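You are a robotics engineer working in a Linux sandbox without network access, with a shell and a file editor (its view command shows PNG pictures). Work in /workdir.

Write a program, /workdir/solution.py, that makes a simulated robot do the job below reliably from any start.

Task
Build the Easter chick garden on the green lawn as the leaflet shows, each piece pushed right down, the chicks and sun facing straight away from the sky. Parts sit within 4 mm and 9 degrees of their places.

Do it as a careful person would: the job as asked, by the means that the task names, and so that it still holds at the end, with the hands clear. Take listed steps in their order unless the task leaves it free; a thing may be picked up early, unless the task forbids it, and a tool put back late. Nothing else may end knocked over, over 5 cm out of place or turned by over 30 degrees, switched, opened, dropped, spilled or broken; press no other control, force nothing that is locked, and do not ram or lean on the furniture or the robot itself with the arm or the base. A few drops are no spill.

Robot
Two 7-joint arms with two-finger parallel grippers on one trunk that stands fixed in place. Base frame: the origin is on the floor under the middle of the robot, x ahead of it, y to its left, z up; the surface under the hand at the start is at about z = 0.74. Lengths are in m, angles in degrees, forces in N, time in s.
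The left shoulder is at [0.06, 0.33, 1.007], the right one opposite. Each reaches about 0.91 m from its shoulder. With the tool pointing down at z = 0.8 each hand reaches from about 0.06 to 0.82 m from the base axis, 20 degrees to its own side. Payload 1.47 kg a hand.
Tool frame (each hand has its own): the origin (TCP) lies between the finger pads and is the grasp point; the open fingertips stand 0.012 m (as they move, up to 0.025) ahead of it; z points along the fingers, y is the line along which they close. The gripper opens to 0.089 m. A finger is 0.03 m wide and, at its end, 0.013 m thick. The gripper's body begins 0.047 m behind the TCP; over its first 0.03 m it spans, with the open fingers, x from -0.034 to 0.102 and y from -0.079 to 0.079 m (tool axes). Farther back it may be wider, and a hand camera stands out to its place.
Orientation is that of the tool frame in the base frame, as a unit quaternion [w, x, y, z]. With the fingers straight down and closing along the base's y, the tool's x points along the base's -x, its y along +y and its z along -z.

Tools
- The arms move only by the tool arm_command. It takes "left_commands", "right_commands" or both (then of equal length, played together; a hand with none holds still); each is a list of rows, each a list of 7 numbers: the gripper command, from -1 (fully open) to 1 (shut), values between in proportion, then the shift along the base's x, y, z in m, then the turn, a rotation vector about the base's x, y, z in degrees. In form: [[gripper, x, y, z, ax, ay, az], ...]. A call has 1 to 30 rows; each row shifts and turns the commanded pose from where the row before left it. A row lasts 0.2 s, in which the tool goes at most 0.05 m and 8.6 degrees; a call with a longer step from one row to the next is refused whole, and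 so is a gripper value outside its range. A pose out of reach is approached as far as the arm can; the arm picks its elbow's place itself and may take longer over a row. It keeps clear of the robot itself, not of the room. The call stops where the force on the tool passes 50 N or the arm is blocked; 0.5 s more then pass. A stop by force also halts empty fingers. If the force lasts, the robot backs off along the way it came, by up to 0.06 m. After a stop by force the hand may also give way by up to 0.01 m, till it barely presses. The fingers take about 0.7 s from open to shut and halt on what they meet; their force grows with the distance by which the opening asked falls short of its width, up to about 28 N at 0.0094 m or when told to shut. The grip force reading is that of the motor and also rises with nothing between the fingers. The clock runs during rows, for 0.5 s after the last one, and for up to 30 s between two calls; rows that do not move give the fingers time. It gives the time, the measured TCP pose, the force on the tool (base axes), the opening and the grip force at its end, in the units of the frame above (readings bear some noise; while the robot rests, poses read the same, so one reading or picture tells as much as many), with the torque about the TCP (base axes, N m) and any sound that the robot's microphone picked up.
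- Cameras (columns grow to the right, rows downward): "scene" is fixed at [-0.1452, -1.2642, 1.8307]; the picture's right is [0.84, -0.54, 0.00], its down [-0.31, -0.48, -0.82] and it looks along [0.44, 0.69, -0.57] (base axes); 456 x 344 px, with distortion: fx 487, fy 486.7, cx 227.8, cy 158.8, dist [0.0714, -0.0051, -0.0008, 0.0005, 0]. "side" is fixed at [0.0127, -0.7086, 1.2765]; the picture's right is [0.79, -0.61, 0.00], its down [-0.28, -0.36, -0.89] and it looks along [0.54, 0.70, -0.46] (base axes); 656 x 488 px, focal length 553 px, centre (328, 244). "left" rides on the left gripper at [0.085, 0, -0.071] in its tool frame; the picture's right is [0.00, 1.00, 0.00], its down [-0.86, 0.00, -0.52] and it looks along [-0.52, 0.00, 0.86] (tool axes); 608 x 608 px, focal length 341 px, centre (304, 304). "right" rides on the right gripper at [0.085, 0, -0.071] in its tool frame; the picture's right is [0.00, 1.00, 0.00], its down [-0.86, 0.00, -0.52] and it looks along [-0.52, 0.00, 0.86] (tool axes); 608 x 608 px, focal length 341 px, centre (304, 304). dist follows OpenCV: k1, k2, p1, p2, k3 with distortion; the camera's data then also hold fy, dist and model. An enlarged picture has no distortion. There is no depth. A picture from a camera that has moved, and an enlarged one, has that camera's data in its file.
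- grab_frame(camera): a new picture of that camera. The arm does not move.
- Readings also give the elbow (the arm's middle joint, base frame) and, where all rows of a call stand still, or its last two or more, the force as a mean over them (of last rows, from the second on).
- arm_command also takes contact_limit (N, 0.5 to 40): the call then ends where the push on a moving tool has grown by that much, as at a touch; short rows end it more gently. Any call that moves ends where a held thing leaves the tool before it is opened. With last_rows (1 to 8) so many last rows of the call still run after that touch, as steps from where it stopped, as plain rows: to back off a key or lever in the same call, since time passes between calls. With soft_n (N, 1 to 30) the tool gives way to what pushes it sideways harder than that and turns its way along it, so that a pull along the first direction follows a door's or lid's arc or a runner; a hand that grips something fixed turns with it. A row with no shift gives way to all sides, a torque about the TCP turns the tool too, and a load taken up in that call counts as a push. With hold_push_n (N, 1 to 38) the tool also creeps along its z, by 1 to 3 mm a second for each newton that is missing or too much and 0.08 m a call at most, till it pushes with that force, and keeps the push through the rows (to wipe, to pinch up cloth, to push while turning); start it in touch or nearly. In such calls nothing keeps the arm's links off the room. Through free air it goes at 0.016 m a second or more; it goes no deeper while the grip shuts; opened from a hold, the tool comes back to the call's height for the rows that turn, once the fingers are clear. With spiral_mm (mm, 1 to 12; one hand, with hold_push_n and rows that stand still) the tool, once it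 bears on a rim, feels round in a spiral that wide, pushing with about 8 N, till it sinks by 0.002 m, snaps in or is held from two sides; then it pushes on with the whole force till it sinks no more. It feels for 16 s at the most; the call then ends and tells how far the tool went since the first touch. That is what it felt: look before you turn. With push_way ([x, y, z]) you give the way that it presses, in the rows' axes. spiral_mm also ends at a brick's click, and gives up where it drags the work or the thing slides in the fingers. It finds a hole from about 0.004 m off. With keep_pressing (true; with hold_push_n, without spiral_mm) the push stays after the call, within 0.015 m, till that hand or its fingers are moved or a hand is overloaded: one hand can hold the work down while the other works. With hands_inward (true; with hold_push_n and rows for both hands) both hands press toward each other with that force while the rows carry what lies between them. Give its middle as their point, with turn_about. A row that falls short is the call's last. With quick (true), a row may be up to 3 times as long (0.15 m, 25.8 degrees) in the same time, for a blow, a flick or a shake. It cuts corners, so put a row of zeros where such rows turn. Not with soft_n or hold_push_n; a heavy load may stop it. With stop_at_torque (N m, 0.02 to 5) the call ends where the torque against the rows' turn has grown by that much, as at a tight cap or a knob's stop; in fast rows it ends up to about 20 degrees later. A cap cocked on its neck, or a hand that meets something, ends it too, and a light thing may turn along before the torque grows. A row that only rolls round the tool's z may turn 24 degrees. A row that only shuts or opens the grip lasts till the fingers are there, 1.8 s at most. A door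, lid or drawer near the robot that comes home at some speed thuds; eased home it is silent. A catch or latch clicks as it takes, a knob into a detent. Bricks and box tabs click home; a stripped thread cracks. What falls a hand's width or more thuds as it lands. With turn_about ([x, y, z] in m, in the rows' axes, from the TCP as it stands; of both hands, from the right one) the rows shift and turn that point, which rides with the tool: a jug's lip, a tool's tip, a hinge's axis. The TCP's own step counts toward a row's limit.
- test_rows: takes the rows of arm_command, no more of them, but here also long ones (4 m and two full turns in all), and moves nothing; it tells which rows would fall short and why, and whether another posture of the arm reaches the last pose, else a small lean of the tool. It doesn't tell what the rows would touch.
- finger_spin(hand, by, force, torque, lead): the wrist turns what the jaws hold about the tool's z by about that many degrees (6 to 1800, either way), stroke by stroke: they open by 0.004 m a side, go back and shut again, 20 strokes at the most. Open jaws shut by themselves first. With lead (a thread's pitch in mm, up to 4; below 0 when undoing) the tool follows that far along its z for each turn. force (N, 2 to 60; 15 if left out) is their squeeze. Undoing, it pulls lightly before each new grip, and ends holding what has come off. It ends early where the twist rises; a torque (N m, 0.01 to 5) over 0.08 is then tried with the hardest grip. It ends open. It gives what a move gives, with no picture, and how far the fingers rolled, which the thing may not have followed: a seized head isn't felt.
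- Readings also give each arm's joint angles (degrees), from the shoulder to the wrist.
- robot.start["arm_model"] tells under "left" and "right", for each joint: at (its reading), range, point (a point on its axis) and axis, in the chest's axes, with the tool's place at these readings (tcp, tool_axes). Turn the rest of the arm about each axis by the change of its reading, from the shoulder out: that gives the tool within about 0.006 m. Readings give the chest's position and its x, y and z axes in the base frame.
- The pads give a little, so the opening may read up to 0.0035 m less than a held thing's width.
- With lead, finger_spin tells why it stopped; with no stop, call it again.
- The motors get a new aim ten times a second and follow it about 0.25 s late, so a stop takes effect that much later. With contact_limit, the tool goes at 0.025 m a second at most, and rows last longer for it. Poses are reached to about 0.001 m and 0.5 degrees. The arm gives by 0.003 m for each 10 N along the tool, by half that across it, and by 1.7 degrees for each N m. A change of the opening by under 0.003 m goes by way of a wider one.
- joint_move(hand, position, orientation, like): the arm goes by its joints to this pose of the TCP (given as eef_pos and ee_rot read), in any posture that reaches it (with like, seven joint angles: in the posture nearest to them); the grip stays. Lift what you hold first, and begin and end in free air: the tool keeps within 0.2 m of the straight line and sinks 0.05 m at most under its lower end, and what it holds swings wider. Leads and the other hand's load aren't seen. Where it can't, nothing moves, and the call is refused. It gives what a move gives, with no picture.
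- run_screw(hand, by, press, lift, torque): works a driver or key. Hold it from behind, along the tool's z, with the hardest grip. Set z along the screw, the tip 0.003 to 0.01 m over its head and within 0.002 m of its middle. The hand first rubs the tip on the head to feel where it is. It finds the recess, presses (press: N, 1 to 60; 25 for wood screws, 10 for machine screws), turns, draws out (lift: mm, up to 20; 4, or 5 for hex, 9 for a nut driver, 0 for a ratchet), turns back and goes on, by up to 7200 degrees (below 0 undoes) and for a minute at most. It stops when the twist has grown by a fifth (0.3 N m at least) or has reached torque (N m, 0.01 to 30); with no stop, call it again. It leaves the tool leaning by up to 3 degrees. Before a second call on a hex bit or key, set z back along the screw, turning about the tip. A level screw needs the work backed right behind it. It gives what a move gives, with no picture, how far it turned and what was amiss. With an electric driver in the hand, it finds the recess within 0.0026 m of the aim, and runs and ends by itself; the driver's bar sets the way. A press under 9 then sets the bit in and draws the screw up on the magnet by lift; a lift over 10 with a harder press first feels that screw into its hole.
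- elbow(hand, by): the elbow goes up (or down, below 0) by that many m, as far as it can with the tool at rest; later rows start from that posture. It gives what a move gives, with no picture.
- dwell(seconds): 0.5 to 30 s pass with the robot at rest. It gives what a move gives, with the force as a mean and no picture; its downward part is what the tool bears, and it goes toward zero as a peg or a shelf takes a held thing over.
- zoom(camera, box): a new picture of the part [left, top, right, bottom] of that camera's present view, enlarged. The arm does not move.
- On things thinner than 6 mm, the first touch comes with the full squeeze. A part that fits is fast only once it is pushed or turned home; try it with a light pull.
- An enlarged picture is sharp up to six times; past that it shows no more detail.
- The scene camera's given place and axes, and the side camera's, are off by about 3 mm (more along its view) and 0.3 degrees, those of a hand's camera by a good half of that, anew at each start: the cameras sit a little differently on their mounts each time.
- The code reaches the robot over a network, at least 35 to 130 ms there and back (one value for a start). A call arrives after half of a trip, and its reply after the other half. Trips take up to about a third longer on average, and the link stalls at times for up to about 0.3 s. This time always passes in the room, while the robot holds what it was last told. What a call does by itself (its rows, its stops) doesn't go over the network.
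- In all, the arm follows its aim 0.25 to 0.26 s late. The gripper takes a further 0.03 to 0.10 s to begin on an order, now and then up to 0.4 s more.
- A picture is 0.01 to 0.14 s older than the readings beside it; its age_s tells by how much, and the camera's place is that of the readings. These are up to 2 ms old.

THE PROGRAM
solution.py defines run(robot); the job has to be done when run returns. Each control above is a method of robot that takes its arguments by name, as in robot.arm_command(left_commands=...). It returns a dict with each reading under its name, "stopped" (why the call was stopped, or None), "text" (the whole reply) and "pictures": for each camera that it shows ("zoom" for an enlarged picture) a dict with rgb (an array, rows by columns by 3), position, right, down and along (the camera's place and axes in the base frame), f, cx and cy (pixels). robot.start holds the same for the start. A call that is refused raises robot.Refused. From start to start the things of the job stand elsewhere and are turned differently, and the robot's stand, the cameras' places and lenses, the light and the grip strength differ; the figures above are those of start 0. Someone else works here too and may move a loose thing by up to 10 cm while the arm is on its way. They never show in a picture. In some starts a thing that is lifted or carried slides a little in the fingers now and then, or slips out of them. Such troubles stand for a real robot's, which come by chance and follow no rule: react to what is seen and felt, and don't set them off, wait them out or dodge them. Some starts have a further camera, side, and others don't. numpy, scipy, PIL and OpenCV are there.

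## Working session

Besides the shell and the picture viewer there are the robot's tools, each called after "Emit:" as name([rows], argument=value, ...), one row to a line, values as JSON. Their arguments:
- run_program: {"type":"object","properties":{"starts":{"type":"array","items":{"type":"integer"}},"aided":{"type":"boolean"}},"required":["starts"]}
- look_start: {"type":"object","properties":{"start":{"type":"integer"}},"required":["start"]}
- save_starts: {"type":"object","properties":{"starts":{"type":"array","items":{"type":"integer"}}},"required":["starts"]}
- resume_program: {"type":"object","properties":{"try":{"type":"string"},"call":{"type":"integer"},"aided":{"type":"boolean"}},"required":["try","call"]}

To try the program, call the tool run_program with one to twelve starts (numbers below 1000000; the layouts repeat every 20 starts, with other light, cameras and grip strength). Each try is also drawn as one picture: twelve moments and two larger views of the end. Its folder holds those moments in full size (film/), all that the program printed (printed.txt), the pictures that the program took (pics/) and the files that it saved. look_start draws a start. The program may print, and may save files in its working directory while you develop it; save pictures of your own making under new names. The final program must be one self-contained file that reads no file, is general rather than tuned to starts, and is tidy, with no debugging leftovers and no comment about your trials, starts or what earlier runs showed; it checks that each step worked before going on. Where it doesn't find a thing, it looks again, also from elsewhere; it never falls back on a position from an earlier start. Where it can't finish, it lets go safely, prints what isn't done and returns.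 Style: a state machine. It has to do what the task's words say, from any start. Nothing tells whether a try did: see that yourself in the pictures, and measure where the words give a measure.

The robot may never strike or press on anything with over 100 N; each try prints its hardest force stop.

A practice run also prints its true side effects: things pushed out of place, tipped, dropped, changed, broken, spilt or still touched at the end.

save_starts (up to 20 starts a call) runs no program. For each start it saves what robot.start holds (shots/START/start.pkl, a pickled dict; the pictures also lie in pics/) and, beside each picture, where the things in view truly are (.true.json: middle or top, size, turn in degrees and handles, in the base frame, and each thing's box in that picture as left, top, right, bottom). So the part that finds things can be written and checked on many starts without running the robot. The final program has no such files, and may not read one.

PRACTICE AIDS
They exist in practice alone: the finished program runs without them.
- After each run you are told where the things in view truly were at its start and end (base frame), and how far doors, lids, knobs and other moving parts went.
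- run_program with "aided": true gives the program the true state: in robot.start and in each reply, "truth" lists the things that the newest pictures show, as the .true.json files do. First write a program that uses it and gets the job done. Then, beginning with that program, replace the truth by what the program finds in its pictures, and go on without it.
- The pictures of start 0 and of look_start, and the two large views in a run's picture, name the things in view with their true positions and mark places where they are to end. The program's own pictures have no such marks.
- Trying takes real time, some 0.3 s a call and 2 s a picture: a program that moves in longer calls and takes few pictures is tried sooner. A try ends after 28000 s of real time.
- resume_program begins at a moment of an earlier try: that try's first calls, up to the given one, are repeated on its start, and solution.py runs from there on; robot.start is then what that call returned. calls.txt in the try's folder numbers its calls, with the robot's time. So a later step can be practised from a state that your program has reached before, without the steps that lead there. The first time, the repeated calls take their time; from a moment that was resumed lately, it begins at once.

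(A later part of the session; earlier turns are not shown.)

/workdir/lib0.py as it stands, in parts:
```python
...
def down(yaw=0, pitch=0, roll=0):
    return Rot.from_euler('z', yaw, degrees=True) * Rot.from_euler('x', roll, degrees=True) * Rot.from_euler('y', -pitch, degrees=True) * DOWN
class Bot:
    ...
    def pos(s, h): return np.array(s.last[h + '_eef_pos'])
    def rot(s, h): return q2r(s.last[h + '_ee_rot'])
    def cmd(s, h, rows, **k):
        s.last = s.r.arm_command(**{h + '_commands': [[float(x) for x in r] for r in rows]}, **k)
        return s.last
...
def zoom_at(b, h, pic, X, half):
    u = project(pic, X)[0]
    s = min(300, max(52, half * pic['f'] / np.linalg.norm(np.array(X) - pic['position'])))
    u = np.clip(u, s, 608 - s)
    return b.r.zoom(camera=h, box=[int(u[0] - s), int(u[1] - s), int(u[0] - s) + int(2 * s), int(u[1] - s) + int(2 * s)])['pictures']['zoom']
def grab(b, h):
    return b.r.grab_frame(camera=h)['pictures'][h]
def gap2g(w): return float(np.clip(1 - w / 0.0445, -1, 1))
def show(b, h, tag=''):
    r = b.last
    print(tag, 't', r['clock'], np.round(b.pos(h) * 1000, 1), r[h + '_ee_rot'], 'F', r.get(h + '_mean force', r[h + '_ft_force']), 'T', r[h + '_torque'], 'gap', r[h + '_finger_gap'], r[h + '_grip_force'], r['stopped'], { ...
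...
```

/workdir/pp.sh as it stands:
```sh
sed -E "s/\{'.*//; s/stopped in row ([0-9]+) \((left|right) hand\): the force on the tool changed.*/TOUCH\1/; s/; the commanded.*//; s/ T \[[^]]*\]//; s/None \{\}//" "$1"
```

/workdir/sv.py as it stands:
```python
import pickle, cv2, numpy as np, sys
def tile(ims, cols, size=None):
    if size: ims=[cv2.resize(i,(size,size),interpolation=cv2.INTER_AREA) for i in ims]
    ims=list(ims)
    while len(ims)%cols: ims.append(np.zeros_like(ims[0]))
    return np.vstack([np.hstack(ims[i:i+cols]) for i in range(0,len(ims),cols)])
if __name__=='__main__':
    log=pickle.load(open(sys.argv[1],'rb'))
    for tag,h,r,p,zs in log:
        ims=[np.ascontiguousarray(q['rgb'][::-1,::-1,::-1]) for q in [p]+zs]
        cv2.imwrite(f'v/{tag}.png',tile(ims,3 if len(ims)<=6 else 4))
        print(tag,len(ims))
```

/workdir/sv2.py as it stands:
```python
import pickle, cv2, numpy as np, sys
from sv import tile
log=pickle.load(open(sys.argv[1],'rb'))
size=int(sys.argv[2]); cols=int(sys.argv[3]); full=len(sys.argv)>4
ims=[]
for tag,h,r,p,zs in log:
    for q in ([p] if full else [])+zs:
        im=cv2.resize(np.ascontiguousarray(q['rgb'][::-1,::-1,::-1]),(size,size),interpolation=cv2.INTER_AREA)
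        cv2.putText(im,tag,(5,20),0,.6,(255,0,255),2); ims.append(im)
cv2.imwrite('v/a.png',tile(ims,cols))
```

View /workdir/v/a.png

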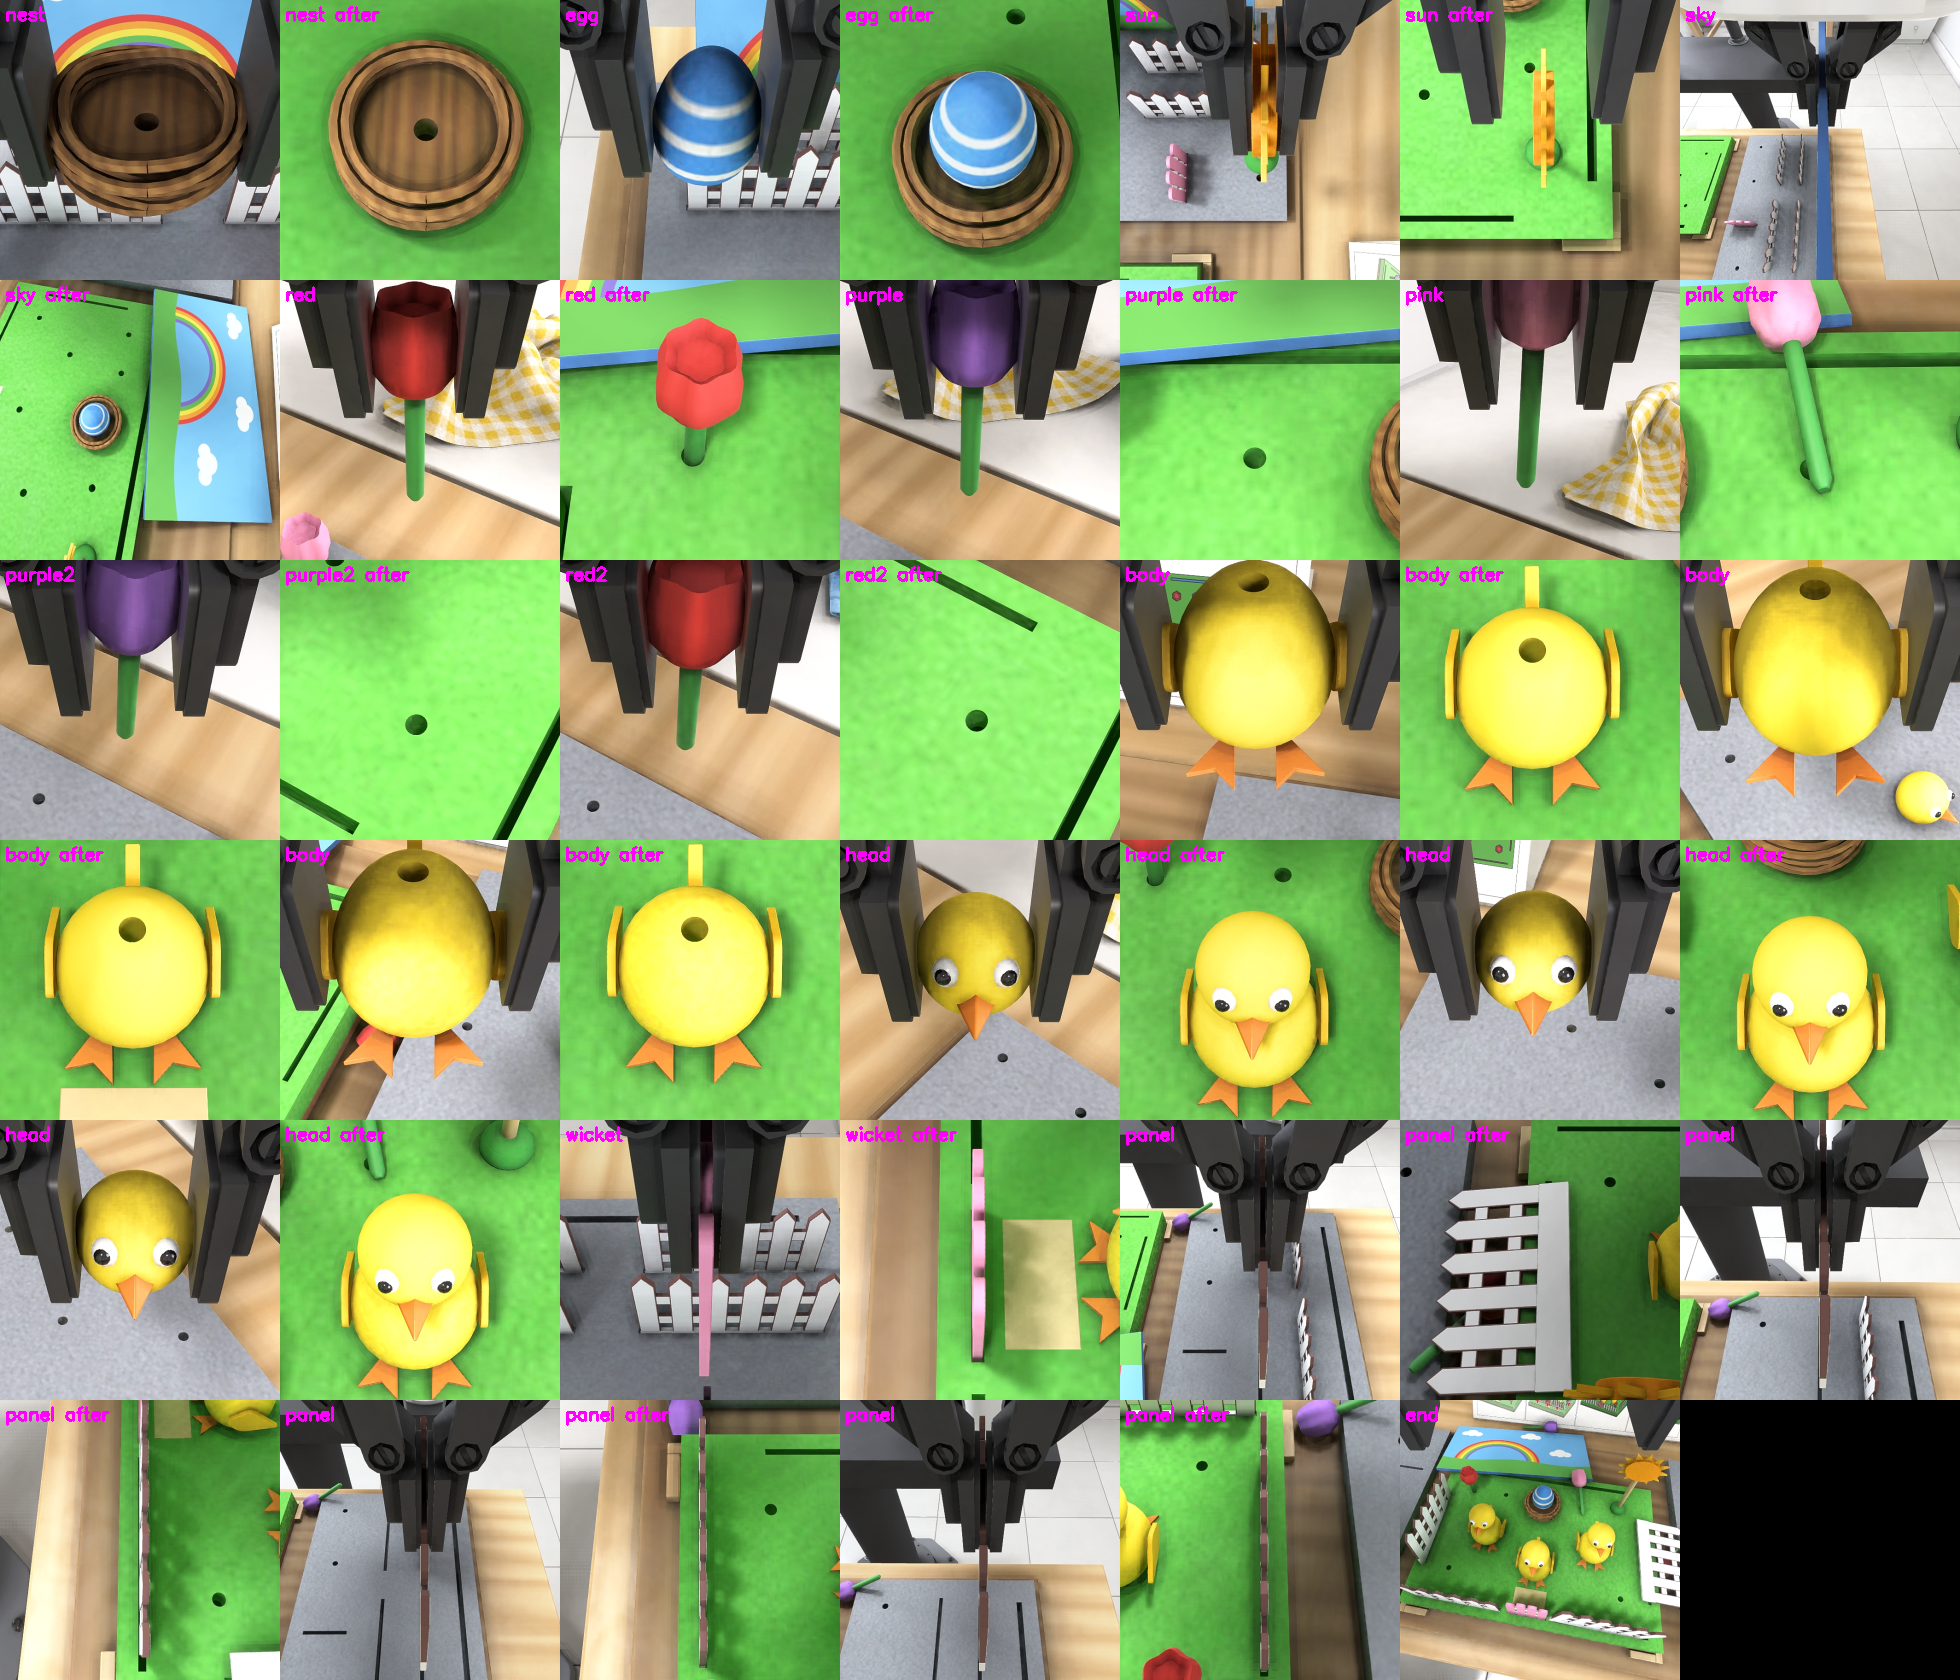

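```bash
cd /workdir; bash pp.sh runs/008_start4/printed.txt | grep -v '^  !' | grep -v '^carried\|^out\|^at' | cut -c1-170 | tail -n +58 | head -90; grep -n "642.1  -25.1 1070" runs/008_start4/printed.txt
```

```text
[22.0, 3.7, -32.8, 141.8, 3.4, 35.8, -133.5]
closed t 286.7 [ 454.4 -407.2  813.5] [-0.005, 0.501, 0.866, -0.002] F [0.36, 0.11, 0.17] gap 0.0223 27.4 
over [ 483.4 -139.2  828.5] t 294.7 [ 482.6 -141.8  841.8] [-0.006, 0.501, 0.866, -0.002] F [-1.85, -0.79, 7.26] gap 0.0223 28.2 
[33.6, 9.5, -9.9, 127.8, 2.9, 43.4, -98.2]
spiral t 313.1 [ 483.1 -144.8  837.9] [-0.005, 0.505, 0.863, -0.001] F [-1.13, -0.63, 7.86] gap 0.0215 27.6 None 
['clock: 313.1', 'the right tool went since the first touch: [0.0006, -0.003, -0.0037]']
pushed, dz 9.3 t 314.6 [ 483.2 -145.2  837.8] [-0.005, 0.505, 0.863, -0.001] F [0.7, -0.6, 0.6] gap 0.0221 27.9 TOUCH3
== body
[-12.4, 40.6, 23.9, 90.5, -19.5, 53.0, -171.6]
closed t 328.5 [ 668.7 -261.5  803.4] [0.002, -0.084, 0.996, 0.002] F [0.16, -0.03, 0.21] gap 0.0459 27.7 
over [538.8  47.7 818.4] t 336.5 [537.6  47.5 836. ] [0.002, 0.0, 1.0, 0.003] F [-0.03, -0.15, -0.23] gap 0.0459 28.2 
[14.4, 38.3, 30.3, 90.8, -21.8, 56.6, -128.6]
pushed, dz -1.9 t 340.5 [538.   47.8 816.5] [0.002, 0.0, 1.0, 0.003] F [0.5, -1.0, 0.4] gap 0.0459 27.6 TOUCH3
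== body
[-11.0, 23.0, 19.5, 117.3, -11.4, 41.7, -129.5]
closed t 355.4 [ 570.4 -261.5  804.4] [-0.001, 0.303, 0.953, -0.001] F [0.02, -0.2, 0.23] gap 0.0459 28.3 
over [505.  -24.4 819.4] t 363.8 [504.3 -24.4 837.1] [0.0, 0.003, 1.0, -0.001] F [0.15, 0.27, -0.4] gap 0.0459 27.7 
[5.8, 25.6, 31.7, 110.0, -17.5, 49.3, -133.2]
pushed, dz -2.2 t 368.0 [504.5 -24.4 817.2] [0.0, 0.003, 1.0, -0.001] F [-0.1, 0.7, -0.2] gap 0.0459 27.6 TOUCH3
== body
[-72.7, 60.8, 88.0, 133.6, -69.1, 69.0, -143.9]
closed t 383.1 [ 470.7 -261.8  804.3] [0.0, -0.177, 0.984, 0.0] F [-0.08, 0.11, -0.09] gap 0.0457 28.0 
over [540.7 -97.1 819.3] t 391.8 [541.7 -96.6 836.9] [0.001, -0.001, 1.0, -0.002] F [0.03, -0.04, -0.17] gap 0.0457 27.5 
[-34.2, 52.9, 75.1, 107.3, -56.5, 68.1, -118.7]
pushed, dz -2.0 t 395.8 [540.6 -96.5 817.3] [0.001, -0.001, 1.0, -0.002] F [-0.4, 0.6, 0.3] gap 0.0457 27.4 TOUCH3
== head
[-44.3, 59.4, 62.0, 88.0, -55.1, 67.2, -101.5]
closed t 407.8 [ 670.5 -339.9  796.4] [-0.002, 0.422, 0.907, 0.002] F [-0.16, 0.01, 0.17] gap 0.0314 27.6 
over [540.2  47.4 856.4] t 417.6 [540.7  46.5 873.5] [-0.002, -0.003, 1.0, 0.003] F [-0.02, -0.01, -0.15] gap 0.0314 27.9 
[-8.2, 57.3, 71.4, 84.9, -54.5, 77.2, -113.1]
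pushed, dz -3.0 t 421.5 [540.5  47.6 853.4] [-0.002, -0.003, 1.0, 0.003] F [-0.1, -0.3, 0.9] gap 0.0314 27.6 TOUCH3
== head
[-66.0, 61.0, 78.0, 114.0, -67.0, 68.8, -154.3]
closed t 433.9 [ 569.5 -339.4  797. ] [0.001, -0.13, 0.992, -0.002] F [-0.03, -0.02, -0.14] gap 0.0312 27.8 
over [504.7 -24.3 857. ] t 441.6 [503.3 -23.8 874.3] [0.001, 0.002, 1.0, -0.002] F [0.15, 0.31, -0.18] gap 0.0312 27.6 
[-25.6, 48.6, 76.7, 105.1, -51.1, 70.3, -112.4]
pushed, dz -3.2 t 445.6 [504.1 -23.5 853.8] [0.001, 0.002, 1.0, -0.002] F [-0.6, -0.2, -0.1] gap 0.0312 28.3 TOUCH3
== head
[-83.7, 50.7, 84.2, 135.9, -63.3, 59.4, -107.6]
closed t 458.2 [ 469.3 -339.9  796.2] [-0.001, 0.257, 0.966, 0.001] F [-0.02, 0.95, 0.02] gap 0.0312 27.4 
over [539.3 -97.3 856.2] t 466.8 [538.5 -97.4 873.1] [0.0, -0.002, 1.0, -0.002] F [0.09, 0.07, -0.08] gap 0.0312 27.8 
[-35.9, 49.0, 78.0, 106.7, -51.7, 70.4, -120.8]
pushed, dz -3.4 t 470.9 [539.2 -97.1 852.8] [0.0, -0.002, 1.0, -0.002] F [-0.5, 0.6, 0.1] gap 0.0312 27.6 TOUCH3
== wicket
[13.1, 32.8, -2.2, 97.7, 1.1, 49.8, -79.5]
closed t 485.4 [638.1 217.5 814.4] [-0.003, 0.708, -0.707, -0.003] F [2.53, 0.24, -0.02] gap 0.0027 24.9 
over [446.1 -22.5 829.4] t 494.5 [445.5 -21.7 839.7] [0.001, -0.707, 0.707, 0.0] F [1.28, -1.7, 2.6] gap 0.0027 25.7 
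[35.8, 19.0, 7.0, 114.8, -3.3, 46.3, -45.2]
pushed, dz -2.6 t 497.9 [445.2 -21.6 826.8] [-0.003, 0.707, -0.707, 0.0] F [0.4, -1.6, 1.1] gap 0.0027 25.2 TOUCH3
== panel
[15.8, 34.3, -12.7, 94.4, 9.1, 52.4, -0.3]
closed t 512.0 [655.6 274.5 824.5] [-0.002, 1.0, 0.001, -0.001] F [0.55, 1.5, 0.19] gap 0.0028 25.2 
over [ 540.6 -174.5  839.5] t 520.8 [ 545.6 -155.1  860.8] [0.0, 1.0, 0.0, -0.001] F [0.31, -0.11, -0.16] gap 0.0028 25.1 
[46.8, 51.6, -3.4, 57.9, 3.0, 70.7, 43.7]
spiral t 539.7 [ 544.8 -156.2  852.9] [0.002, 1.0, -0.006, 0.002] F [-0.36, 0.14, 7.8] gap 0.0028 24.9 None 
['clock: 539.7', 'the left tool went since the first touch: [-0.0012, -0.0005, -0.0003]']
pushed, dz 13.3 t 540.9 [ 544.9 -156.6  852.8] [0.003, 1.0, -0.003, 0.002] F [-2.2, 1.8, 15.2] gap 0.0028 25.2 
== panel
[21.4, 10.6, -14.5, 132.6, 4.2, 37.6, 4.2]
closed t 554.2 [503.  275.8 812.2] [0.001, 1.0, 0.002, -0.004] F [-0.19, -2.68, -0.29] gap 0.0028 24.8 
over [ 446.8 -111.   827.2] t 563.0 [ 445.3 -110.3  840.1] [-0.004, 0.71, -0.704, -0.001] F [-0.33, -0.87, 4.74] gap 0.0028 24.7 
[45.5, 29.9, 4.1, 97.9, -3.2, 52.5, -38.5]
spiral t 581.8 [ 449.2 -111.1  832.3] [-0.015, 0.707, -0.706, -0.029] F [-0.46, -0.56, 7.93] gap 0.0032 25.2 None 
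['clock: 581.8', 'the left tool went since the first touch: [0.0036, -0.0006, -0.0034]']
pushed, dz 5.2 t 583.2 [ 448.7 -111.2  832.4] [-0.014, 0.708, -0.706, -0.03] F [-0.7, 0.1, 0.5] gap 0.0026 24.7 TOUCH3
== panel
[15.0, 34.2, -16.8, 95.4, 11.5, 52.3, -6.3]
closed t 596.0 [654.6 320.  824. ] [-0.002, 1.0, -0.001, -0.002] F [-0.12, -0.47, 0.12] gap 0.0029 25.1 
over [446.   63.4 839. ] t 604.8 [445.9  62.5 860.1] [0.002, -0.706, 0.708, -0.002] F [0.56, -0.31, -0.26] gap 0.0029 24.8 
[31.5, 8.1, 3.3, 126.2, -0.8, 45.6, -54.8]
pushed, dz -2.2 t 608.9 [446.3  62.7 836.8] [0.002, -0.706, 0.708, -0.001] F [0.4, 0.3, 1.5] gap 0.0029 24.9 TOUCH3
== panel
[13.8, 8.3, -12.6, 133.2, 2.8, 38.5, -0.6]
closed t 621.9 [504.7 320.8 824.1] [0.0, 1.0, 0.002, 0.002] F [0.2, -0.67, 0.02] gap 0.0027 24.8 
over [539.7 122.8 839.1] t 629.4 [538.9 122.2 860.4] [0.002, 1.0, 0.001, 0.001] F [0.06, 0.13, -0.16] gap 0.0027 24.5 
[27.4, 16.9, -4.2, 113.9, 1.8, 49.1, 22.3]
spiral t 635.9 [546.6 123.6 844. ] [0.002, 0.999, 0.003, -0.048] F [1.14, 0.75, 7.82] gap 0.0027 24.9 stopped in row 4 (left hand): it sank and bears again, or is held fr
['clock: 635.9', 'the left tool went since the first touch: [0.0064, 0.0003, -0.0074]', 'stopped in row 4 (left hand): it sank and bears again, or is held from two sides
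pushed, dz 4.8 t 637.3 [546.8 123.5 843.9] [0.002, 0.999, 0.003, -0.048] F [0.0, -0.1, 0.6] gap 0.0027 24.6 TOUCH3
47:  ![ 642.1  -25.1 1070. ] t 95.4 [ 633.9   23.1 1064.2] [0.0, 0.774, -0.633, 0.003] F [0.0, -0.1, -0.3] T [-0.04, -0.01, 0.0] gap 0.0047 26.3 None {}
```

```bash
cd /workdir; cat > lib1.py <<'EOF'
class Arm:
    def __init__(s, b, h):
        s.b, s.h = b, h; s.sync(); s.g = -1
    def sync(s): s.p, s.R = s.b.pos(s.h), s.b.rot(s.h)
    def go(s, p, R=None, step=0.04, astep=8, still=0, press=False, **k):
        R = s.R if R is None else R
        p0 = s.p
        d = np.array(p) - s.p; rv = (R * s.R.inv()).as_rotvec(degrees=True)
        n = int(max(1, np.ceil(np.linalg.norm(d) / step), np.ceil(np.linalg.norm(rv) / astep)))
        rows = [[s.g, *(d / n), *(rv / n)]] * n + [[s.g, 0, 0, 0, 0, 0, 0]] * still
        s.p, s.R = np.array(p, float), R
        for i in range(0, len(rows), 30):
            r = s.b.cmd(s.h, rows[i:i + 30], **k)
            if r['stopped']:
                if 'on the row' in r['stopped']: s.p = p0 + d * (d @ (s.b.pos(s.h) - p0)) / (d @ d)
                else: s.sync(); show(s.b, s.h, '  !stop')
                return r
        if not press and np.linalg.norm(s.b.pos(s.h) - p) > 0.0025:
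            show(s.b, s.h, '  !%s' % np.round(np.array(p) * 1000, 1)); s.sync()
        return r
    def grip(s, w):
        s.g = gap2g(w); return s.b.cmd(s.h, [[s.g, 0, 0, 0, 0, 0, 0]])
def LW(u, v, z=0): return np.array([0.545 + v / 1000, -0.025 - u / 1000, 0.780 + z / 1000])
EOF
cat lib0.py lib1.py > solution.py; cat >> solution.py <<'EOF'
def run(robot):
    b = Bot(robot); A = {h: Arm(b, h) for h in ('left', 'right')}
    log = []
    def shot(h, tag, T):
        p = grab(b, h)
        log.append((tag, h, {k: v for k, v in b.last.items() if k != 'pictures'}, p, [zoom_at(b, h, p, X, s) for X, s in T]))
    def job(name, h, src, yaw0, hg, w, size, offs, depth=0.015, high=0.95, views=(0, 90), lim=3):
        a = A[h]; print('==', name); o = 'left' if h == 'right' else 'right'; sg = 1 if h == 'left' else -1
        R0 = down(yaw0)
        g0 = np.array([*src, 0.767 + hg + 0.014])
        a.g = gap2g(w + 0.016)
        a.go([g0[0], g0[1], max(high, a.p[2])], R0)
        a.go(g0 + [0, 0, 0.04]); a.go(g0, step=0.01, still=2, contact_limit=5)
        a.grip(0); a.go(a.p, still=2); show(b, h, 'closed')
        a.go(a.p + [0, 0, 0.02], step=0.005)
        a.go([*a.p[:2], high])
        for v in views:
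            a.go([0.45, 0.10 * sg, 1.08], down(sg * v), still=2)
            shot(o, f'{name}{v}', [(b.pos(h) - [0, 0, hg / 2 + 0.02], size)])
        a.go([*g0[:2], high], R0)
        for dx, dy in list(offs) + [(0, 0)]:
            t = g0 + np.array([dx, dy, 0]) / 1000
            a.go(t + [0, 0, depth + 0.008], step=0.02, still=1); e1 = b.pos(h) - a.p
            a.go(t + [0, 0, depth + 0.002], step=0.003, still=1); e2 = b.pos(h) - a.p
            m = b.pos(h) - g0
            r = a.go(t + [0, 0, depth - 0.007], step=0.002, contact_limit=lim, press=True)
            print('off', (dx, dy), 'e', np.round(e1 * 1000, 1), np.round(e2 * 1000, 1), 'before', np.round(m * 1000, 1), 'after', np.round((b.pos(h) - g0) * 1000, 1), r[h + '_ft_force'], 'TOUCH' if r['stopped'] else 'in', r[h + '_ee_rot'])
            if (dx, dy) != (0, 0): a.go([*a.p[:2], g0[2] + depth + 0.014], step=0.006)
        r = a.go(a.p - [0, 0, 0.012], step=0.002, contact_limit=8, press=True); show(b, h, 'pushed, dz %.1f' % ((b.pos(h) - g0)[2] * 1000))
        a.grip(w + 0.012)
        a.go(a.p + [0, 0, 0.03], step=0.015); a.go([*a.p[:2], high])
    A['left'].go([0.45, 0.25, 1.03], down(45)); A['right'].go([0.45, -0.25, 1.05], down(-90)); A['right'].go([0.45, -0.15, 1.0], down(-90, -110))
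    cross = lambda L: [(d, 0) for d in L] + [(0, d) for d in L]
    job('panel', 'left', (0.505, 0.276), 180, 0.044, 0.003, 0.065, cross([.5, -.5, 1, -1, 1.5, -1.5, 2.2, -2.2]), views=(180, 90))
    job('nest', 'left', (0.55, 0.212), 90, 0.015, 0.053, 0.04, [], depth=0.012, views=(90,))
    job('egg', 'left', (0.46, 0.212), 90, 0.026, 0.03, 0.04, [], depth=0.008, views=(90,))
    job('wicket', 'left', (0.639, 0.215), 90, 0.046, 0.003, 0.05, [], views=(180,))
    job('sky', 'left', (0.58, 0.367), 180, 0.108, 0.005, 0.14, cross([.5, -.5, 1, -1, 1.5, -1.5]), high=1.04, views=(180, 90))
    A['right'].go([0.45, -0.3, 1.05], down(-90))
    A['left'].go([0.45, 0.25, 1.05], down(90)); A['left'].go([0.45, 0.15, 1.0], down(90, -110))
    job('body', 'right', (0.57, -0.262), -35, 0.024, 0.046, 0.045, [], depth=0.012, views=(90, 30))
    job('head', 'right', (0.67, -0.34), -50, 0.017, 0.031, 0.035, [], depth=0.011, views=(90,))
    job('tulip', 'right', (0.58, -0.405), -90, 0.044, 0.022, 0.045, cross([1, -1, 1.7, -1.7, 2.4, -2.4]), views=(90,))
    pickle.dump(log, open('survey.pkl', 'wb'))
EOF
```

```text
(no output)
```

Emit:
run_program(starts=[4])

```text
start 4: the program ran to its end; ended at 459 s after 319 calls; force stops 0; side effects: none; picture: runs/009_start4/film.png
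truly, at the start (base frame, m): sky backdrop middle [0.58, 0.367, 0.822], turned 0.0 degrees; foam sun middle [0.71, 0.215, 0.825], turned -90.0 degrees; picket panel middle [0.655, 0.321, 0.787], turned 0.0 degrees; picket panel middle [0.505, 0.321, 0.787], turned 0.0 degrees; picket panel middle [0.655, 0.276, 0.787], turned 0.0 degrees; picket panel middle [0.505, 0.276, 0.787], turned 0.0 degrees; card wicket middle [0.639, 0.215, 0.787], turned -90.0 degrees; raffia nest middle [0.55, 0.212, 0.772], turned -90.0 degrees; striped egg middle [0.46, 0.212, 0.783], turned -90.0 degrees; foam tulip middle [0.456, -0.405, 0.787], turned -90.0 degrees; foam tulip middle [0.58, -0.405, 0.787], turned -90.0 degrees; foam tulip middle [0.704, -0.405, 0.787], turned -90.0 degrees; foam tulip middle [0.518, -0.405, 0.787], turned -90.0 degrees; foam tulip middle [0.642, -0.405, 0.787], turned -90.0 degrees; chick body middle [0.471, -0.261, 0.783], turned -70.0 degrees; chick head middle [0.466, -0.337, 0.776], turned -120.0 degrees
truly, at the end (base frame, m): sky backdrop middle [0.58, 0.323, 0.821], turned 0.0 degrees; foam sun middle [0.71, 0.215, 0.825], turned -90.0 degrees; picket panel middle [0.655, 0.319, 0.787], turned 0.0 degrees; picket panel middle [0.505, 0.319, 0.787], turned 0.0 degrees; picket panel middle [0.655, 0.276, 0.787], turned 0.0 degrees; picket panel middle [0.505, 0.274, 0.787], turned 0.0 degrees; card wicket middle [0.639, 0.215, 0.787], turned -90.0 degrees; raffia nest middle [0.55, 0.212, 0.772], turned -90.0 degrees; striped egg middle [0.46, 0.212, 0.783], turned -90.0 degrees; foam tulip middle [0.456, -0.405, 0.787], turned -90.0 degrees; foam tulip middle [0.634, -0.395, 0.776], turned -53.0 degrees; foam tulip middle [0.704,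 -0.405, 0.787], turned -90.0 degrees; foam tulip middle [0.518, -0.405, 0.787], turned -90.0 degrees; foam tulip middle [0.642, -0.405, 0.787], turned -90.0 degrees; chick body middle [0.471, -0.261, 0.783], turned -70.0 degrees; chick head middle [0.465, -0.337, 0.776], turned -120.0 degrees
 452.4  -99.2 1078.1] [0.001, 0.707, 0.707, -0.001] F [-0.12, 0.1, 0.2] T [0.01, 0.03, -0.02] gap 0.0228 28.0 None {}
off (1, 0) e [-0.8 -0.8  0.6] [-0.8 -1.   0.8] before [ 0.2 -1.  17.8] after [ 0.3 -0.7  8.1] [0.3, 0.0, -1.1] in [-0.001, 0.707, 0.708, 0.003]
off (-1, 0) e [-1.1 -0.3  0.9] [-0.7 -0.5  0.7] before [-1.7 -0.5 17.7] after [-1.5 -0.2 15.2] [0.3, -0.4, 0.3] TOUCH [-0.001, 0.707, 0.708, 0.003]
off (1.7, 0) e [-0.6 -0.4 -0.6] [-0.8 -0.5 -0.2] before [ 0.9 -0.5 16.8] after [ 0.9 -0.6  7.8] [0.1, 0.5, 0.2] in [-0.001, 0.707, 0.708, 0.003]
off (-1.7, 0) e [-0.3 -0.9  0.1] [-1.  -0.8 -0.2] before [-2.7 -0.8 16.8] after [-2.7 -0.7 15.4] [-0.8, -0.4, 0.1] TOUCH [-0.001, 0.707, 0.708, 0.003]
off (2.4, 0) e [-1.2 -0.6 -0.1] [-1.  -0.8 -0.1] before [ 1.4 -0.8 16.9] after [ 1.1 -0.4 12.8] [0.0, -0.3, 0.5] TOUCH [-0.001, 0.707, 0.708, 0.003]
off (-2.4, 0) e [-1.   0.1  0.5] [-0.4  0.  -0.3] before [-2.8  0.  16.7] after [-2.9 -0.2 15.2] [0.4, -0.4, 0.3] TOUCH [-0.001, 0.707, 0.708, 0.003]
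off (0, 1) e [-0.8 -0.2  0.2] [-0.8 -0.2 -0.2] before [-0.8  0.8 16.8] after [-0.4  0.3 11.9] [2.6, -0.7, -1.9] TOUCH [0.002, 0.706, 0.708, 0.005]
off (0, -1) e [-1.  -0.7  0.6] [-0.9 -0.9  0.9] before [-0.9 -1.9 17.9] after [-0.7 -2.  15.3] [-0.5, -0.7, -0.2] TOUCH [0.0, 0.706, 0.708, 0.003]
off (0, 1.7) e [-1.  -0.3  0.3] [-0.5 -0.6  0.3] before [-0.5  1.1 17.3] after [-0.6  0.6  8.6] [0.6, -1.4, 1.6] in [0.001, 0.706, 0.708, 0.003]
off (0, -1.7) e [-0.9 -0.2  1.2] [-0.3 -0.1  1.3] before [-0.3 -1.8 18.3] after [-1.  -1.6 15.4] [-0.3, 0.2, 0.7] TOUCH [-0.001, 0.706, 0.708, 0.003]
off (0, 2.4) e [-1.3 -0.5 -0.2] [-1.1 -0.5 -0.4] before [-1.1  1.9 16.6] after [-0.6  1.3  7.6] [-0.4, -1.5, -0.5] in [0.001, 0.707, 0.707, 0.002]
off (0, -2.4) e [-0.5 -1.1  0.1] [-0.6 -1.1  0.1] before [-0.6 -3.5 17.1] after [-0.2 -3.6 15.3] [-0.2, -0.4, -0.3] TOUCH [-0.001, 0.707, 0.708, 0.003]
off (0, 0) e [-0.6 -0.9  0.7] [-0.9 -0.6  0.6] before [-0.9 -0.6 17.6] after [-0.9 -0.5 15.1] [0.7, -0.1, 0.6] TOUCH [-0.001, 0.707, 0.708, 0.003]
pushed, dz 15.1 t 455.3 [ 579.4 -405.5  840.1] [-0.001, 0.707, 0.708, 0.003] F [0.1, 0.8, 0.7] T [0.0, 0.0, 0.04] gap 0.0228 28.4 stopped in row 4 (right hand): the force on the tool changed by as much as was asked; the commanded pose now lies on the row's line, as far along as the tool got {'stopped in row 4 (right hand)': "the force on the tool changed by as much as was asked; the commanded pose now lies on the row's line, as far along as the tool got"}
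```

```bash
cd /workdir; bash pp.sh runs/009_start4/printed.txt | cut -c1-200; python3 sv2.py runs/009_start4/survey.pkl 608 4
```

```text
== panel
closed t 19.2 [504.3 275.6 825.5] [0.002, 1.0, -0.001, -0.001] F [0.0, -0.08, -0.16] gap 0.0027 24.6 
off (0.5, 0) e [-0.4 -0.2  1.3] [-0.7  0.   0.9] before [-0.2  0.  17.9] after [ 0.2 -0.8 15.5] [-0.9, -0.3, 0.4] TOUCH [-0.002, 1.0, 0.0, 0.001]
off (-0.5, 0) e [-1.   0.   0.5] [-0.6  0.1  0.6] before [-1.1  0.1 17.6] after [-1.4 -0.4  8.2] [1.5, 0.8, -0.3] in [-0.001, 1.0, 0.0, 0.001]
off (1, 0) e [-0.9 -0.1  0.8] [-0.5 -0.1  0.6] before [ 0.5 -0.1 17.6] after [ 0.5 -0.1 15.9] [-0.3, 0.4, -0.3] TOUCH [-0.001, 1.0, 0.0, 0.0]
off (-1, 0) e [ 0.2 -0.7  0.4] [-0.6 -0.1  0.3] before [-1.6 -0.1 17.3] after [-1.4 -0.5  7.7] [1.2, -0.3, 0.1] in [-0.001, 1.0, 0.0, 0.001]
off (1.5, 0) e [-0.7 -0.8  0.2] [-1.5 -0.1  0.5] before [ 0.  -0.1 17.5] after [ 0.2 -0.4 15.4] [-0.7, 0.6, 0.8] TOUCH [-0.001, 1.0, 0.0, 0.0]
off (-1.5, 0) e [-1.1 -0.6 -0.1] [-0.9 -0.5 -0.2] before [-2.4 -0.5 16.8] after [-1.5 -0.4  8.4] [0.7, -0.7, -1.1] in [0.0, 1.0, 0.0, 0.002]
off (2.2, 0) e [-1.1  0.   0.2] [-1.1 -0.2  0.1] before [ 1.1 -0.2 17.1] after [ 2.3 -0.2 16.3] [-0.9, -0.7, 0.6] TOUCH [-0.001, 1.0, 0.0, 0.0]
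off (-2.2, 0) e [-0.6  0.7  0.1] [-0.7 -0.1 -0.2] before [-2.9 -0.1 16.8] after [-2.6 -0.1 16.6] [-0.4, -0.2, -0.4] TOUCH [-0.001, 1.0, 0.0, 0.0]
off (0, 0.5) e [-1.3 -0.3  0.4] [-0.5 -0.6  0.4] before [-0.5 -0.1 17.4] after [-0.6  0.   8.3] [-0.2, -1.4, -0.4] in [0.001, 1.0, 0.0, 0.0]
off (0, -0.5) e [-0.7 -1.1  0.3] [-0.3 -0.7 -0. ] before [-0.3 -1.2 17. ] after [-0.8 -0.4  8.1] [0.6, 0.2, -0.7] in [-0.001, 1.0, 0.0, 0.0]
off (0, 1) e [-0.6 -0.1  0.6] [-0.7 -0.1  0.5] before [-0.7  0.9 17.5] after [-0.4  0.8 17.1] [0.1, -0.2, 0.6] TOUCH [-0.001, 1.0, 0.0, 0.001]
off (0, -1) e [-1.1 -0.5 -0.2] [-1.2  0.  -0.1] before [-1.2 -1.  16.9] after [-0.6 -1.   8.2] [-0.1, 0.2, -0.4] in [-0.001, 1.0, 0.0, 0.0]
off (0, 1.5) e [-0.9  0.2 -0. ] [-0.7  0.   0.5] before [-0.7  1.5 17.5] after [-0.4  1.5 17. ] [-0.1, 0.2, 0.9] TOUCH [-0.001, 1.0, 0.0, 0.0]
off (0, -1.5) e [-0.5  0.3 -0.6] [-1.3 -0.5 -0.3] before [-1.3 -2.  16.7] after [-1.1 -1.3  7.5] [0.4, -0.4, -1.0] in [-0.001, 1.0, 0.0, 0.0]
off (0, 2.2) e [-0.8  0.7 -0. ] [-0.7  0.7 -0. ] before [-0.7  2.9 17. ] after [-0.5  2.9 16.9] [0.4, 0.0, -0.1] TOUCH [-0.001, 1.0, 0.0, 0.0]
off (0, -2.2) e [-0.8 -0.4 -0. ] [-0.6 -0.4 -0.1] before [-0.6 -2.6 16.9] after [-0.4 -2.6 16.9] [-0.3, 0.7, 0.8] TOUCH [-0.001, 1.0, 0.0, 0.0]
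off (0, 0) e [-0.6  0.  -0.4] [-0.4 -0.2 -0.1] before [-0.4 -0.2 16.9] after [-0.5 -0.4 14.8] [0.1, 0.2, 0.4] TOUCH [-0.001, 1.0, 0.0, 0.0]
pushed, dz 3.4 t 119.9 [504.6 275.4 828.4] [-0.001, 1.0, 0.0, 0.001] F [0.2, -0.4, -1.1] gap 0.0027 25.3 
== nest
closed t 132.9 [549.9 212.9 796.5] [-0.001, 0.708, -0.706, -0.001] F [-0.04, 0.01, -0.02] gap 0.0505 27.8 
  ![550. 212. 950.] t 140.8 [551.6 212.2 952.1] [-0.001, 0.708, -0.706, 0.001] F [0.6, 0.4, 0.4] gap 0.0505 27.9 
  ![550. 212. 816.] t 143.7 [548.8 212.3 813.7] [0.0, 0.708, -0.706, 0.0] F [-0.8, 0.7, 0.3] gap 0.0505 27.2 
off (0, 0) e [0. 0. 0.] [ 0.2 -0.2  1.1] before [ 0.2 -0.2 15.1] after [0.  0.5 6.2] [0.2, 1.1, 0.3] in [-0.001, 0.708, -0.706, 0.0]
pushed, dz 0.4 t 148.6 [549.7 212.4 796.4] [-0.001, 0.707, -0.707, 0.0] F [-0.5, 1.0, 1.6] gap 0.0505 28.0 TOUCH7
== egg
closed t 159.9 [458.9 212.1 807.2] [-0.001, 0.708, -0.706, -0.001] F [-0.55, -0.31, 0.2] gap 0.0296 27.6 
off (0, 0) e [ 0.1  0.1 -0.5] [ 0.   0.3 -0.9] before [0.  0.3 9.1] after [-0.6 -0.1  7.7] [-0.5, -0.2, 0.5] TOUCH [0.0, 0.708, -0.706, 0.0]
pushed, dz -0.1 t 174.0 [459.2 211.7 806.9] [0.0, 0.707, -0.707, 0.0] F [-1.6, 0.0, -1.1] gap 0.0296 27.6 TOUCH7
== wicket
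closed t 185.5 [638.9 214.8 827.3] [0.001, -0.707, 0.707, 0.0] F [0.57, 0.26, 0.1] gap 0.0028 25.3 
off (0, 0) e [-0.2  1.5 -1.2] [-0.5  0.1 -0.8] before [-0.5  0.1 16.2] after [0.4 0.1 7.3] [0.0, -0.1, -0.1] in [-0.001, 0.707, -0.707, 0.0]
pushed, dz 0.3 t 202.1 [639.8 214.6 827.3] [-0.001, 0.707, -0.707, 0.0] F [-2.4, 0.5, 7.2] gap 0.0028 25.4 
== sky
closed t 215.2 [580.2 367.1 887.9] [0.003, 1.0, -0.001, 0.001] F [-0.12, -1.92, -0.17] gap 0.0053 26.5 
off (0.5, 0) e [-0.1  1.2 -0.5] [0.3 1.5 0.1] before [ 0.8  1.5 17.1] after [ 1.  1. 15.] [-0.7, -0.2, 1.1] TOUCH [-0.001, 1.0, -0.001, 0.001]
off (-0.5, 0) e [ 0.2  0.4 -0.4] [ 0.3  1.1 -0.5] before [-0.2  1.1 16.5] after [ 0.1  1.1 14.8] [-0.2, -0.5, 0.0] TOUCH [-0.001, 1.0, -0.001, 0.001]
off (1, 0) e [-0.3  0.5 -0.1] [ 0.1  0.5 -0.1] before [ 1.1  0.5 16.9] after [ 1.4  0.6 14.9] [-0.5, 0.0, -0.3] TOUCH [-0.001, 1.0, -0.001, 0.001]
off (-1, 0) e [ 0.3  1.2 -0.3] [ 0.7  1.2 -0.4] before [-0.3  1.2 16.6] after [-0.4  1.3 15.2] [-0.3, 0.1, -0.4] TOUCH [-0.001, 1.0, -0.001, 0.001]
off (1.5, 0) e [ 0.6  0.9 -0.2] [ 0.7  1.2 -0.2] before [ 2.2  1.2 16.8] after [ 1.8  1.  15. ] [0.4, -0.7, 0.1] TOUCH [-0.001, 1.0, -0.001, 0.001]
off (-1.5, 0) e [0.5 0.8 0.1] [ 0.7  0.7 -0.1] before [-0.8  0.7 16.9] after [-0.7  0.6 14.9] [1.1, -0.1, 0.5] TOUCH [-0.001, 1.0, -0.001, 0.001]
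off (0, 0.5) e [0.5 0.7 0.3] [ 0.3  0.8 -0.3] before [ 0.3  1.3 16.7] after [ 0.8  1.1 14.9] [0.3, 0.6, 0.3] TOUCH [-0.001, 1.0, -0.001, 0.001]
off (0, -0.5) e [0.3 1.3 0.3] [ 0.4  1.3 -0.1] before [ 0.4  0.8 16.9] after [ 0.3  0.8 14.8] [-0.5, 0.7, -0.3] TOUCH [-0.001, 1.0, -0.001, 0.001]
off (0, 1) e [-0.1  1.2 -0.1] [ 0.2  1.1 -0.2] before [ 0.2  2.1 16.8] after [ 0.2  2.  14.7] [0.3, -0.7, 0.6] TOUCH [-0.001, 1.0, -0.001, 0.001]
off (0, -1) e [0.6 1.2 0.2] [0.2 0.5 0.4] before [ 0.2 -0.5 17.4] after [ 0.5 -0.3 14.9] [-0.1, 0.1, -0.4] TOUCH [-0.001, 1.0, -0.001, 0.001]
off (0, 1.5) e [0.7 0.8 0. ] [0.2 1.1 0.2] before [ 0.2  2.6 17.2] after [ 0.9  2.6 14.8] [-0.5, -0.6, 0.1] TOUCH [-0.001, 1.0, -0.001, 0.002]
off (0, -1.5) e [0.5 0.2 0. ] [ 0.8  0.6 -0.1] before [ 0.8 -0.9 16.9] after [ 0.1 -0.8  7.3] [-0.3, -0.9, 0.1] in [0.0, 1.0, 0.0, 0.001]
off (0, 0) e [ 0.2  0.3 -0.3] [0.7 0.3 0.3] before [ 0.7  0.3 17.3] after [ 0.6  0.5 14.8] [0.0, -0.2, 1.1] TOUCH [-0.001, 1.0, -0.001, 0.002]
pushed, dz 14.8 t 295.0 [580.9 367.5 903.8] [-0.001, 1.0, -0.001, 0.002] F [0.0, -0.4, 1.0] gap 0.005 26.7 TOUCH5
== body
  ![ 570. -262. 1050.] t 310.4 [ 568.3 -264.  1048.9] [0.0, 0.298, 0.955, 0.0] F [-0.1, -1.3, -0.7] gap 0.062 0.1 
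closed t 317.7 [ 571.1 -262.   804.9] [0.001, 0.3, 0.954, 0.0] F [0.08, -0.29, -0.01] gap 0.046 27.6 
off (0, 0) e [0.9 0.2 0.1] [ 1.3  0.2 -0.3] before [ 1.3  0.2 13.7] after [1.4 0.3 4.9] [-0.3, -0.4, 0.7] in [0.001, 0.302, 0.953, -0.001]
pushed, dz -0.3 t 336.1 [ 571.4 -261.7  804.7] [0.001, 0.302, 0.953, -0.001] F [-0.2, -0.6, 0.4] gap 0.046 27.9 TOUCH7
== head
  ![ 670. -340.  950.] t 341.8 [ 672.9 -339.7  949.9] [-0.001, 0.421, 0.907, 0.0] F [0.6, 0.7, -0.6] gap 0.0468 0.1 
  ![ 670. -340.  838.] t 343.7 [ 667.6 -340.8  837.5] [-0.001, 0.425, 0.905, -0.001] F [-0.7, 0.2, -0.5] gap 0.0468 0.0 
closed t 349.3 [ 670.5 -339.   798.3] [-0.002, 0.425, 0.905, -0.001] F [-0.17, -0.05, 1.31] gap 0.0314 27.9 
off (0, 0) e [ 0.4 -0.1  0.2] [0.3 0.4 0.2] before [ 0.3  0.4 13.2] after [0.2 0.7 3.6] [0.3, -1.3, 0.4] in [0.001, 0.423, 0.906, 0.001]
pushed, dz 0.4 t 365.9 [ 670.3 -339.2  798.4] [0.001, 0.423, 0.906, 0.001] F [0.4, -0.1, 1.3] gap 0.0314 28.0 TOUCH6
== tulip
closed t 378.1 [ 581.1 -405.1  824.4] [0.001, 0.707, 0.707, -0.001] F [0.1, -0.01, 0.31] gap 0.0228 28.0 
  ![ 450. -100. 1080.] t 383.9 [ 452.4  -99.2 1078.1] [0.001, 0.707, 0.707, -0.001] F [-0.12, 0.1, 0.2] gap 0.0228 28.0 
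off (1, 0) e [-0.8 -0.8  0.6] [-0.8 -1.   0.8] before [ 0.2 -1.  17.8] after [ 0.3 -0.7  8.1] [0.3, 0.0, -1.1] in [-0.001, 0.707, 0.708, 0.003]
off (-1, 0) e [-1.1 -0.3  0.9] [-0.7 -0.5  0.7] before [-1.7 -0.5 17.7] after [-1.5 -0.2 15.2] [0.3, -0.4, 0.3] TOUCH [-0.001, 0.707, 0.708, 0.003]
off (1.7, 0) e [-0.6 -0.4 -0.6] [-0.8 -0.5 -0.2] before [ 0.9 -0.5 16.8] after [ 0.9 -0.6  7.8] [0.1, 0.5, 0.2] in [-0.001, 0.707, 0.708, 0.003]
off (-1.7, 0) e [-0.3 -0.9  0.1] [-1.  -0.8 -0.2] before [-2.7 -0.8 16.8] after [-2.7 -0.7 15.4] [-0.8, -0.4, 0.1] TOUCH [-0.001, 0.707, 0.708, 0.003]
off (2.4, 0) e [-1.2 -0.6 -0.1] [-1.  -0.8 -0.1] before [ 1.4 -0.8 16.9] after [ 1.1 -0.4 12.8] [0.0, -0.3, 0.5] TOUCH [-0.001, 0.707, 0.708, 0.003]
off (-2.4, 0) e [-1.   0.1  0.5] [-0.4  0.  -0.3] before [-2.8  0.  16.7] after [-2.9 -0.2 15.2] [0.4, -0.4, 0.3] TOUCH [-0.001, 0.707, 0.708, 0.003]
off (0, 1) e [-0.8 -0.2  0.2] [-0.8 -0.2 -0.2] before [-0.8  0.8 16.8] after [-0.4  0.3 11.9] [2.6, -0.7, -1.9] TOUCH [0.002, 0.706, 0.708, 0.005]
off (0, -1) e [-1.  -0.7  0.6] [-0.9 -0.9  0.9] before [-0.9 -1.9 17.9] after [-0.7 -2.  15.3] [-0.5, -0.7, -0.2] TOUCH [0.0, 0.706, 0.708, 0.003]
off (0, 1.7) e [-1.  -0.3  0.3] [-0.5 -0.6  0.3] before [-0.5  1.1 17.3] after [-0.6  0.6  8.6] [0.6, -1.4, 1.6] in [0.001, 0.706, 0.708, 0.003]
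off (0, -1.7) e [-0.9 -0.2  1.2] [-0.3 -0.1  1.3] before [-0.3 -1.8 18.3] after [-1.  -1.6 15.4] [-0.3, 0.2, 0.7] TOUCH [-0.001, 0.706, 0.708, 0.003]
off (0, 2.4) e [-1.3 -0.5 -0.2] [-1.1 -0.5 -0.4] before [-1.1  1.9 16.6] after [-0.6  1.3  7.6] [-0.4, -1.5, -0.5] in [0.001, 0.707, 0.707, 0.002]
off (0, -2.4) e [-0.5 -1.1  0.1] [-0.6 -1.1  0.1] before [-0.6 -3.5 17.1] after [-0.2 -3.6 15.3] [-0.2, -0.4, -0.3] TOUCH [-0.001, 0.707, 0.708, 0.003]
off (0, 0) e [-0.6 -0.9  0.7] [-0.9 -0.6  0.6] before [-0.9 -0.6 17.6] after [-0.9 -0.5 15.1] [0.7, -0.1, 0.6] TOUCH [-0.001, 0.707, 0.708, 0.003]
pushed, dz 15.1 t 455.3 [ 579.4 -405.5  840.1] [-0.001, 0.707, 0.708, 0.003] F [0.1, 0.8, 0.7] gap 0.0228 28.4 TOUCH4
```

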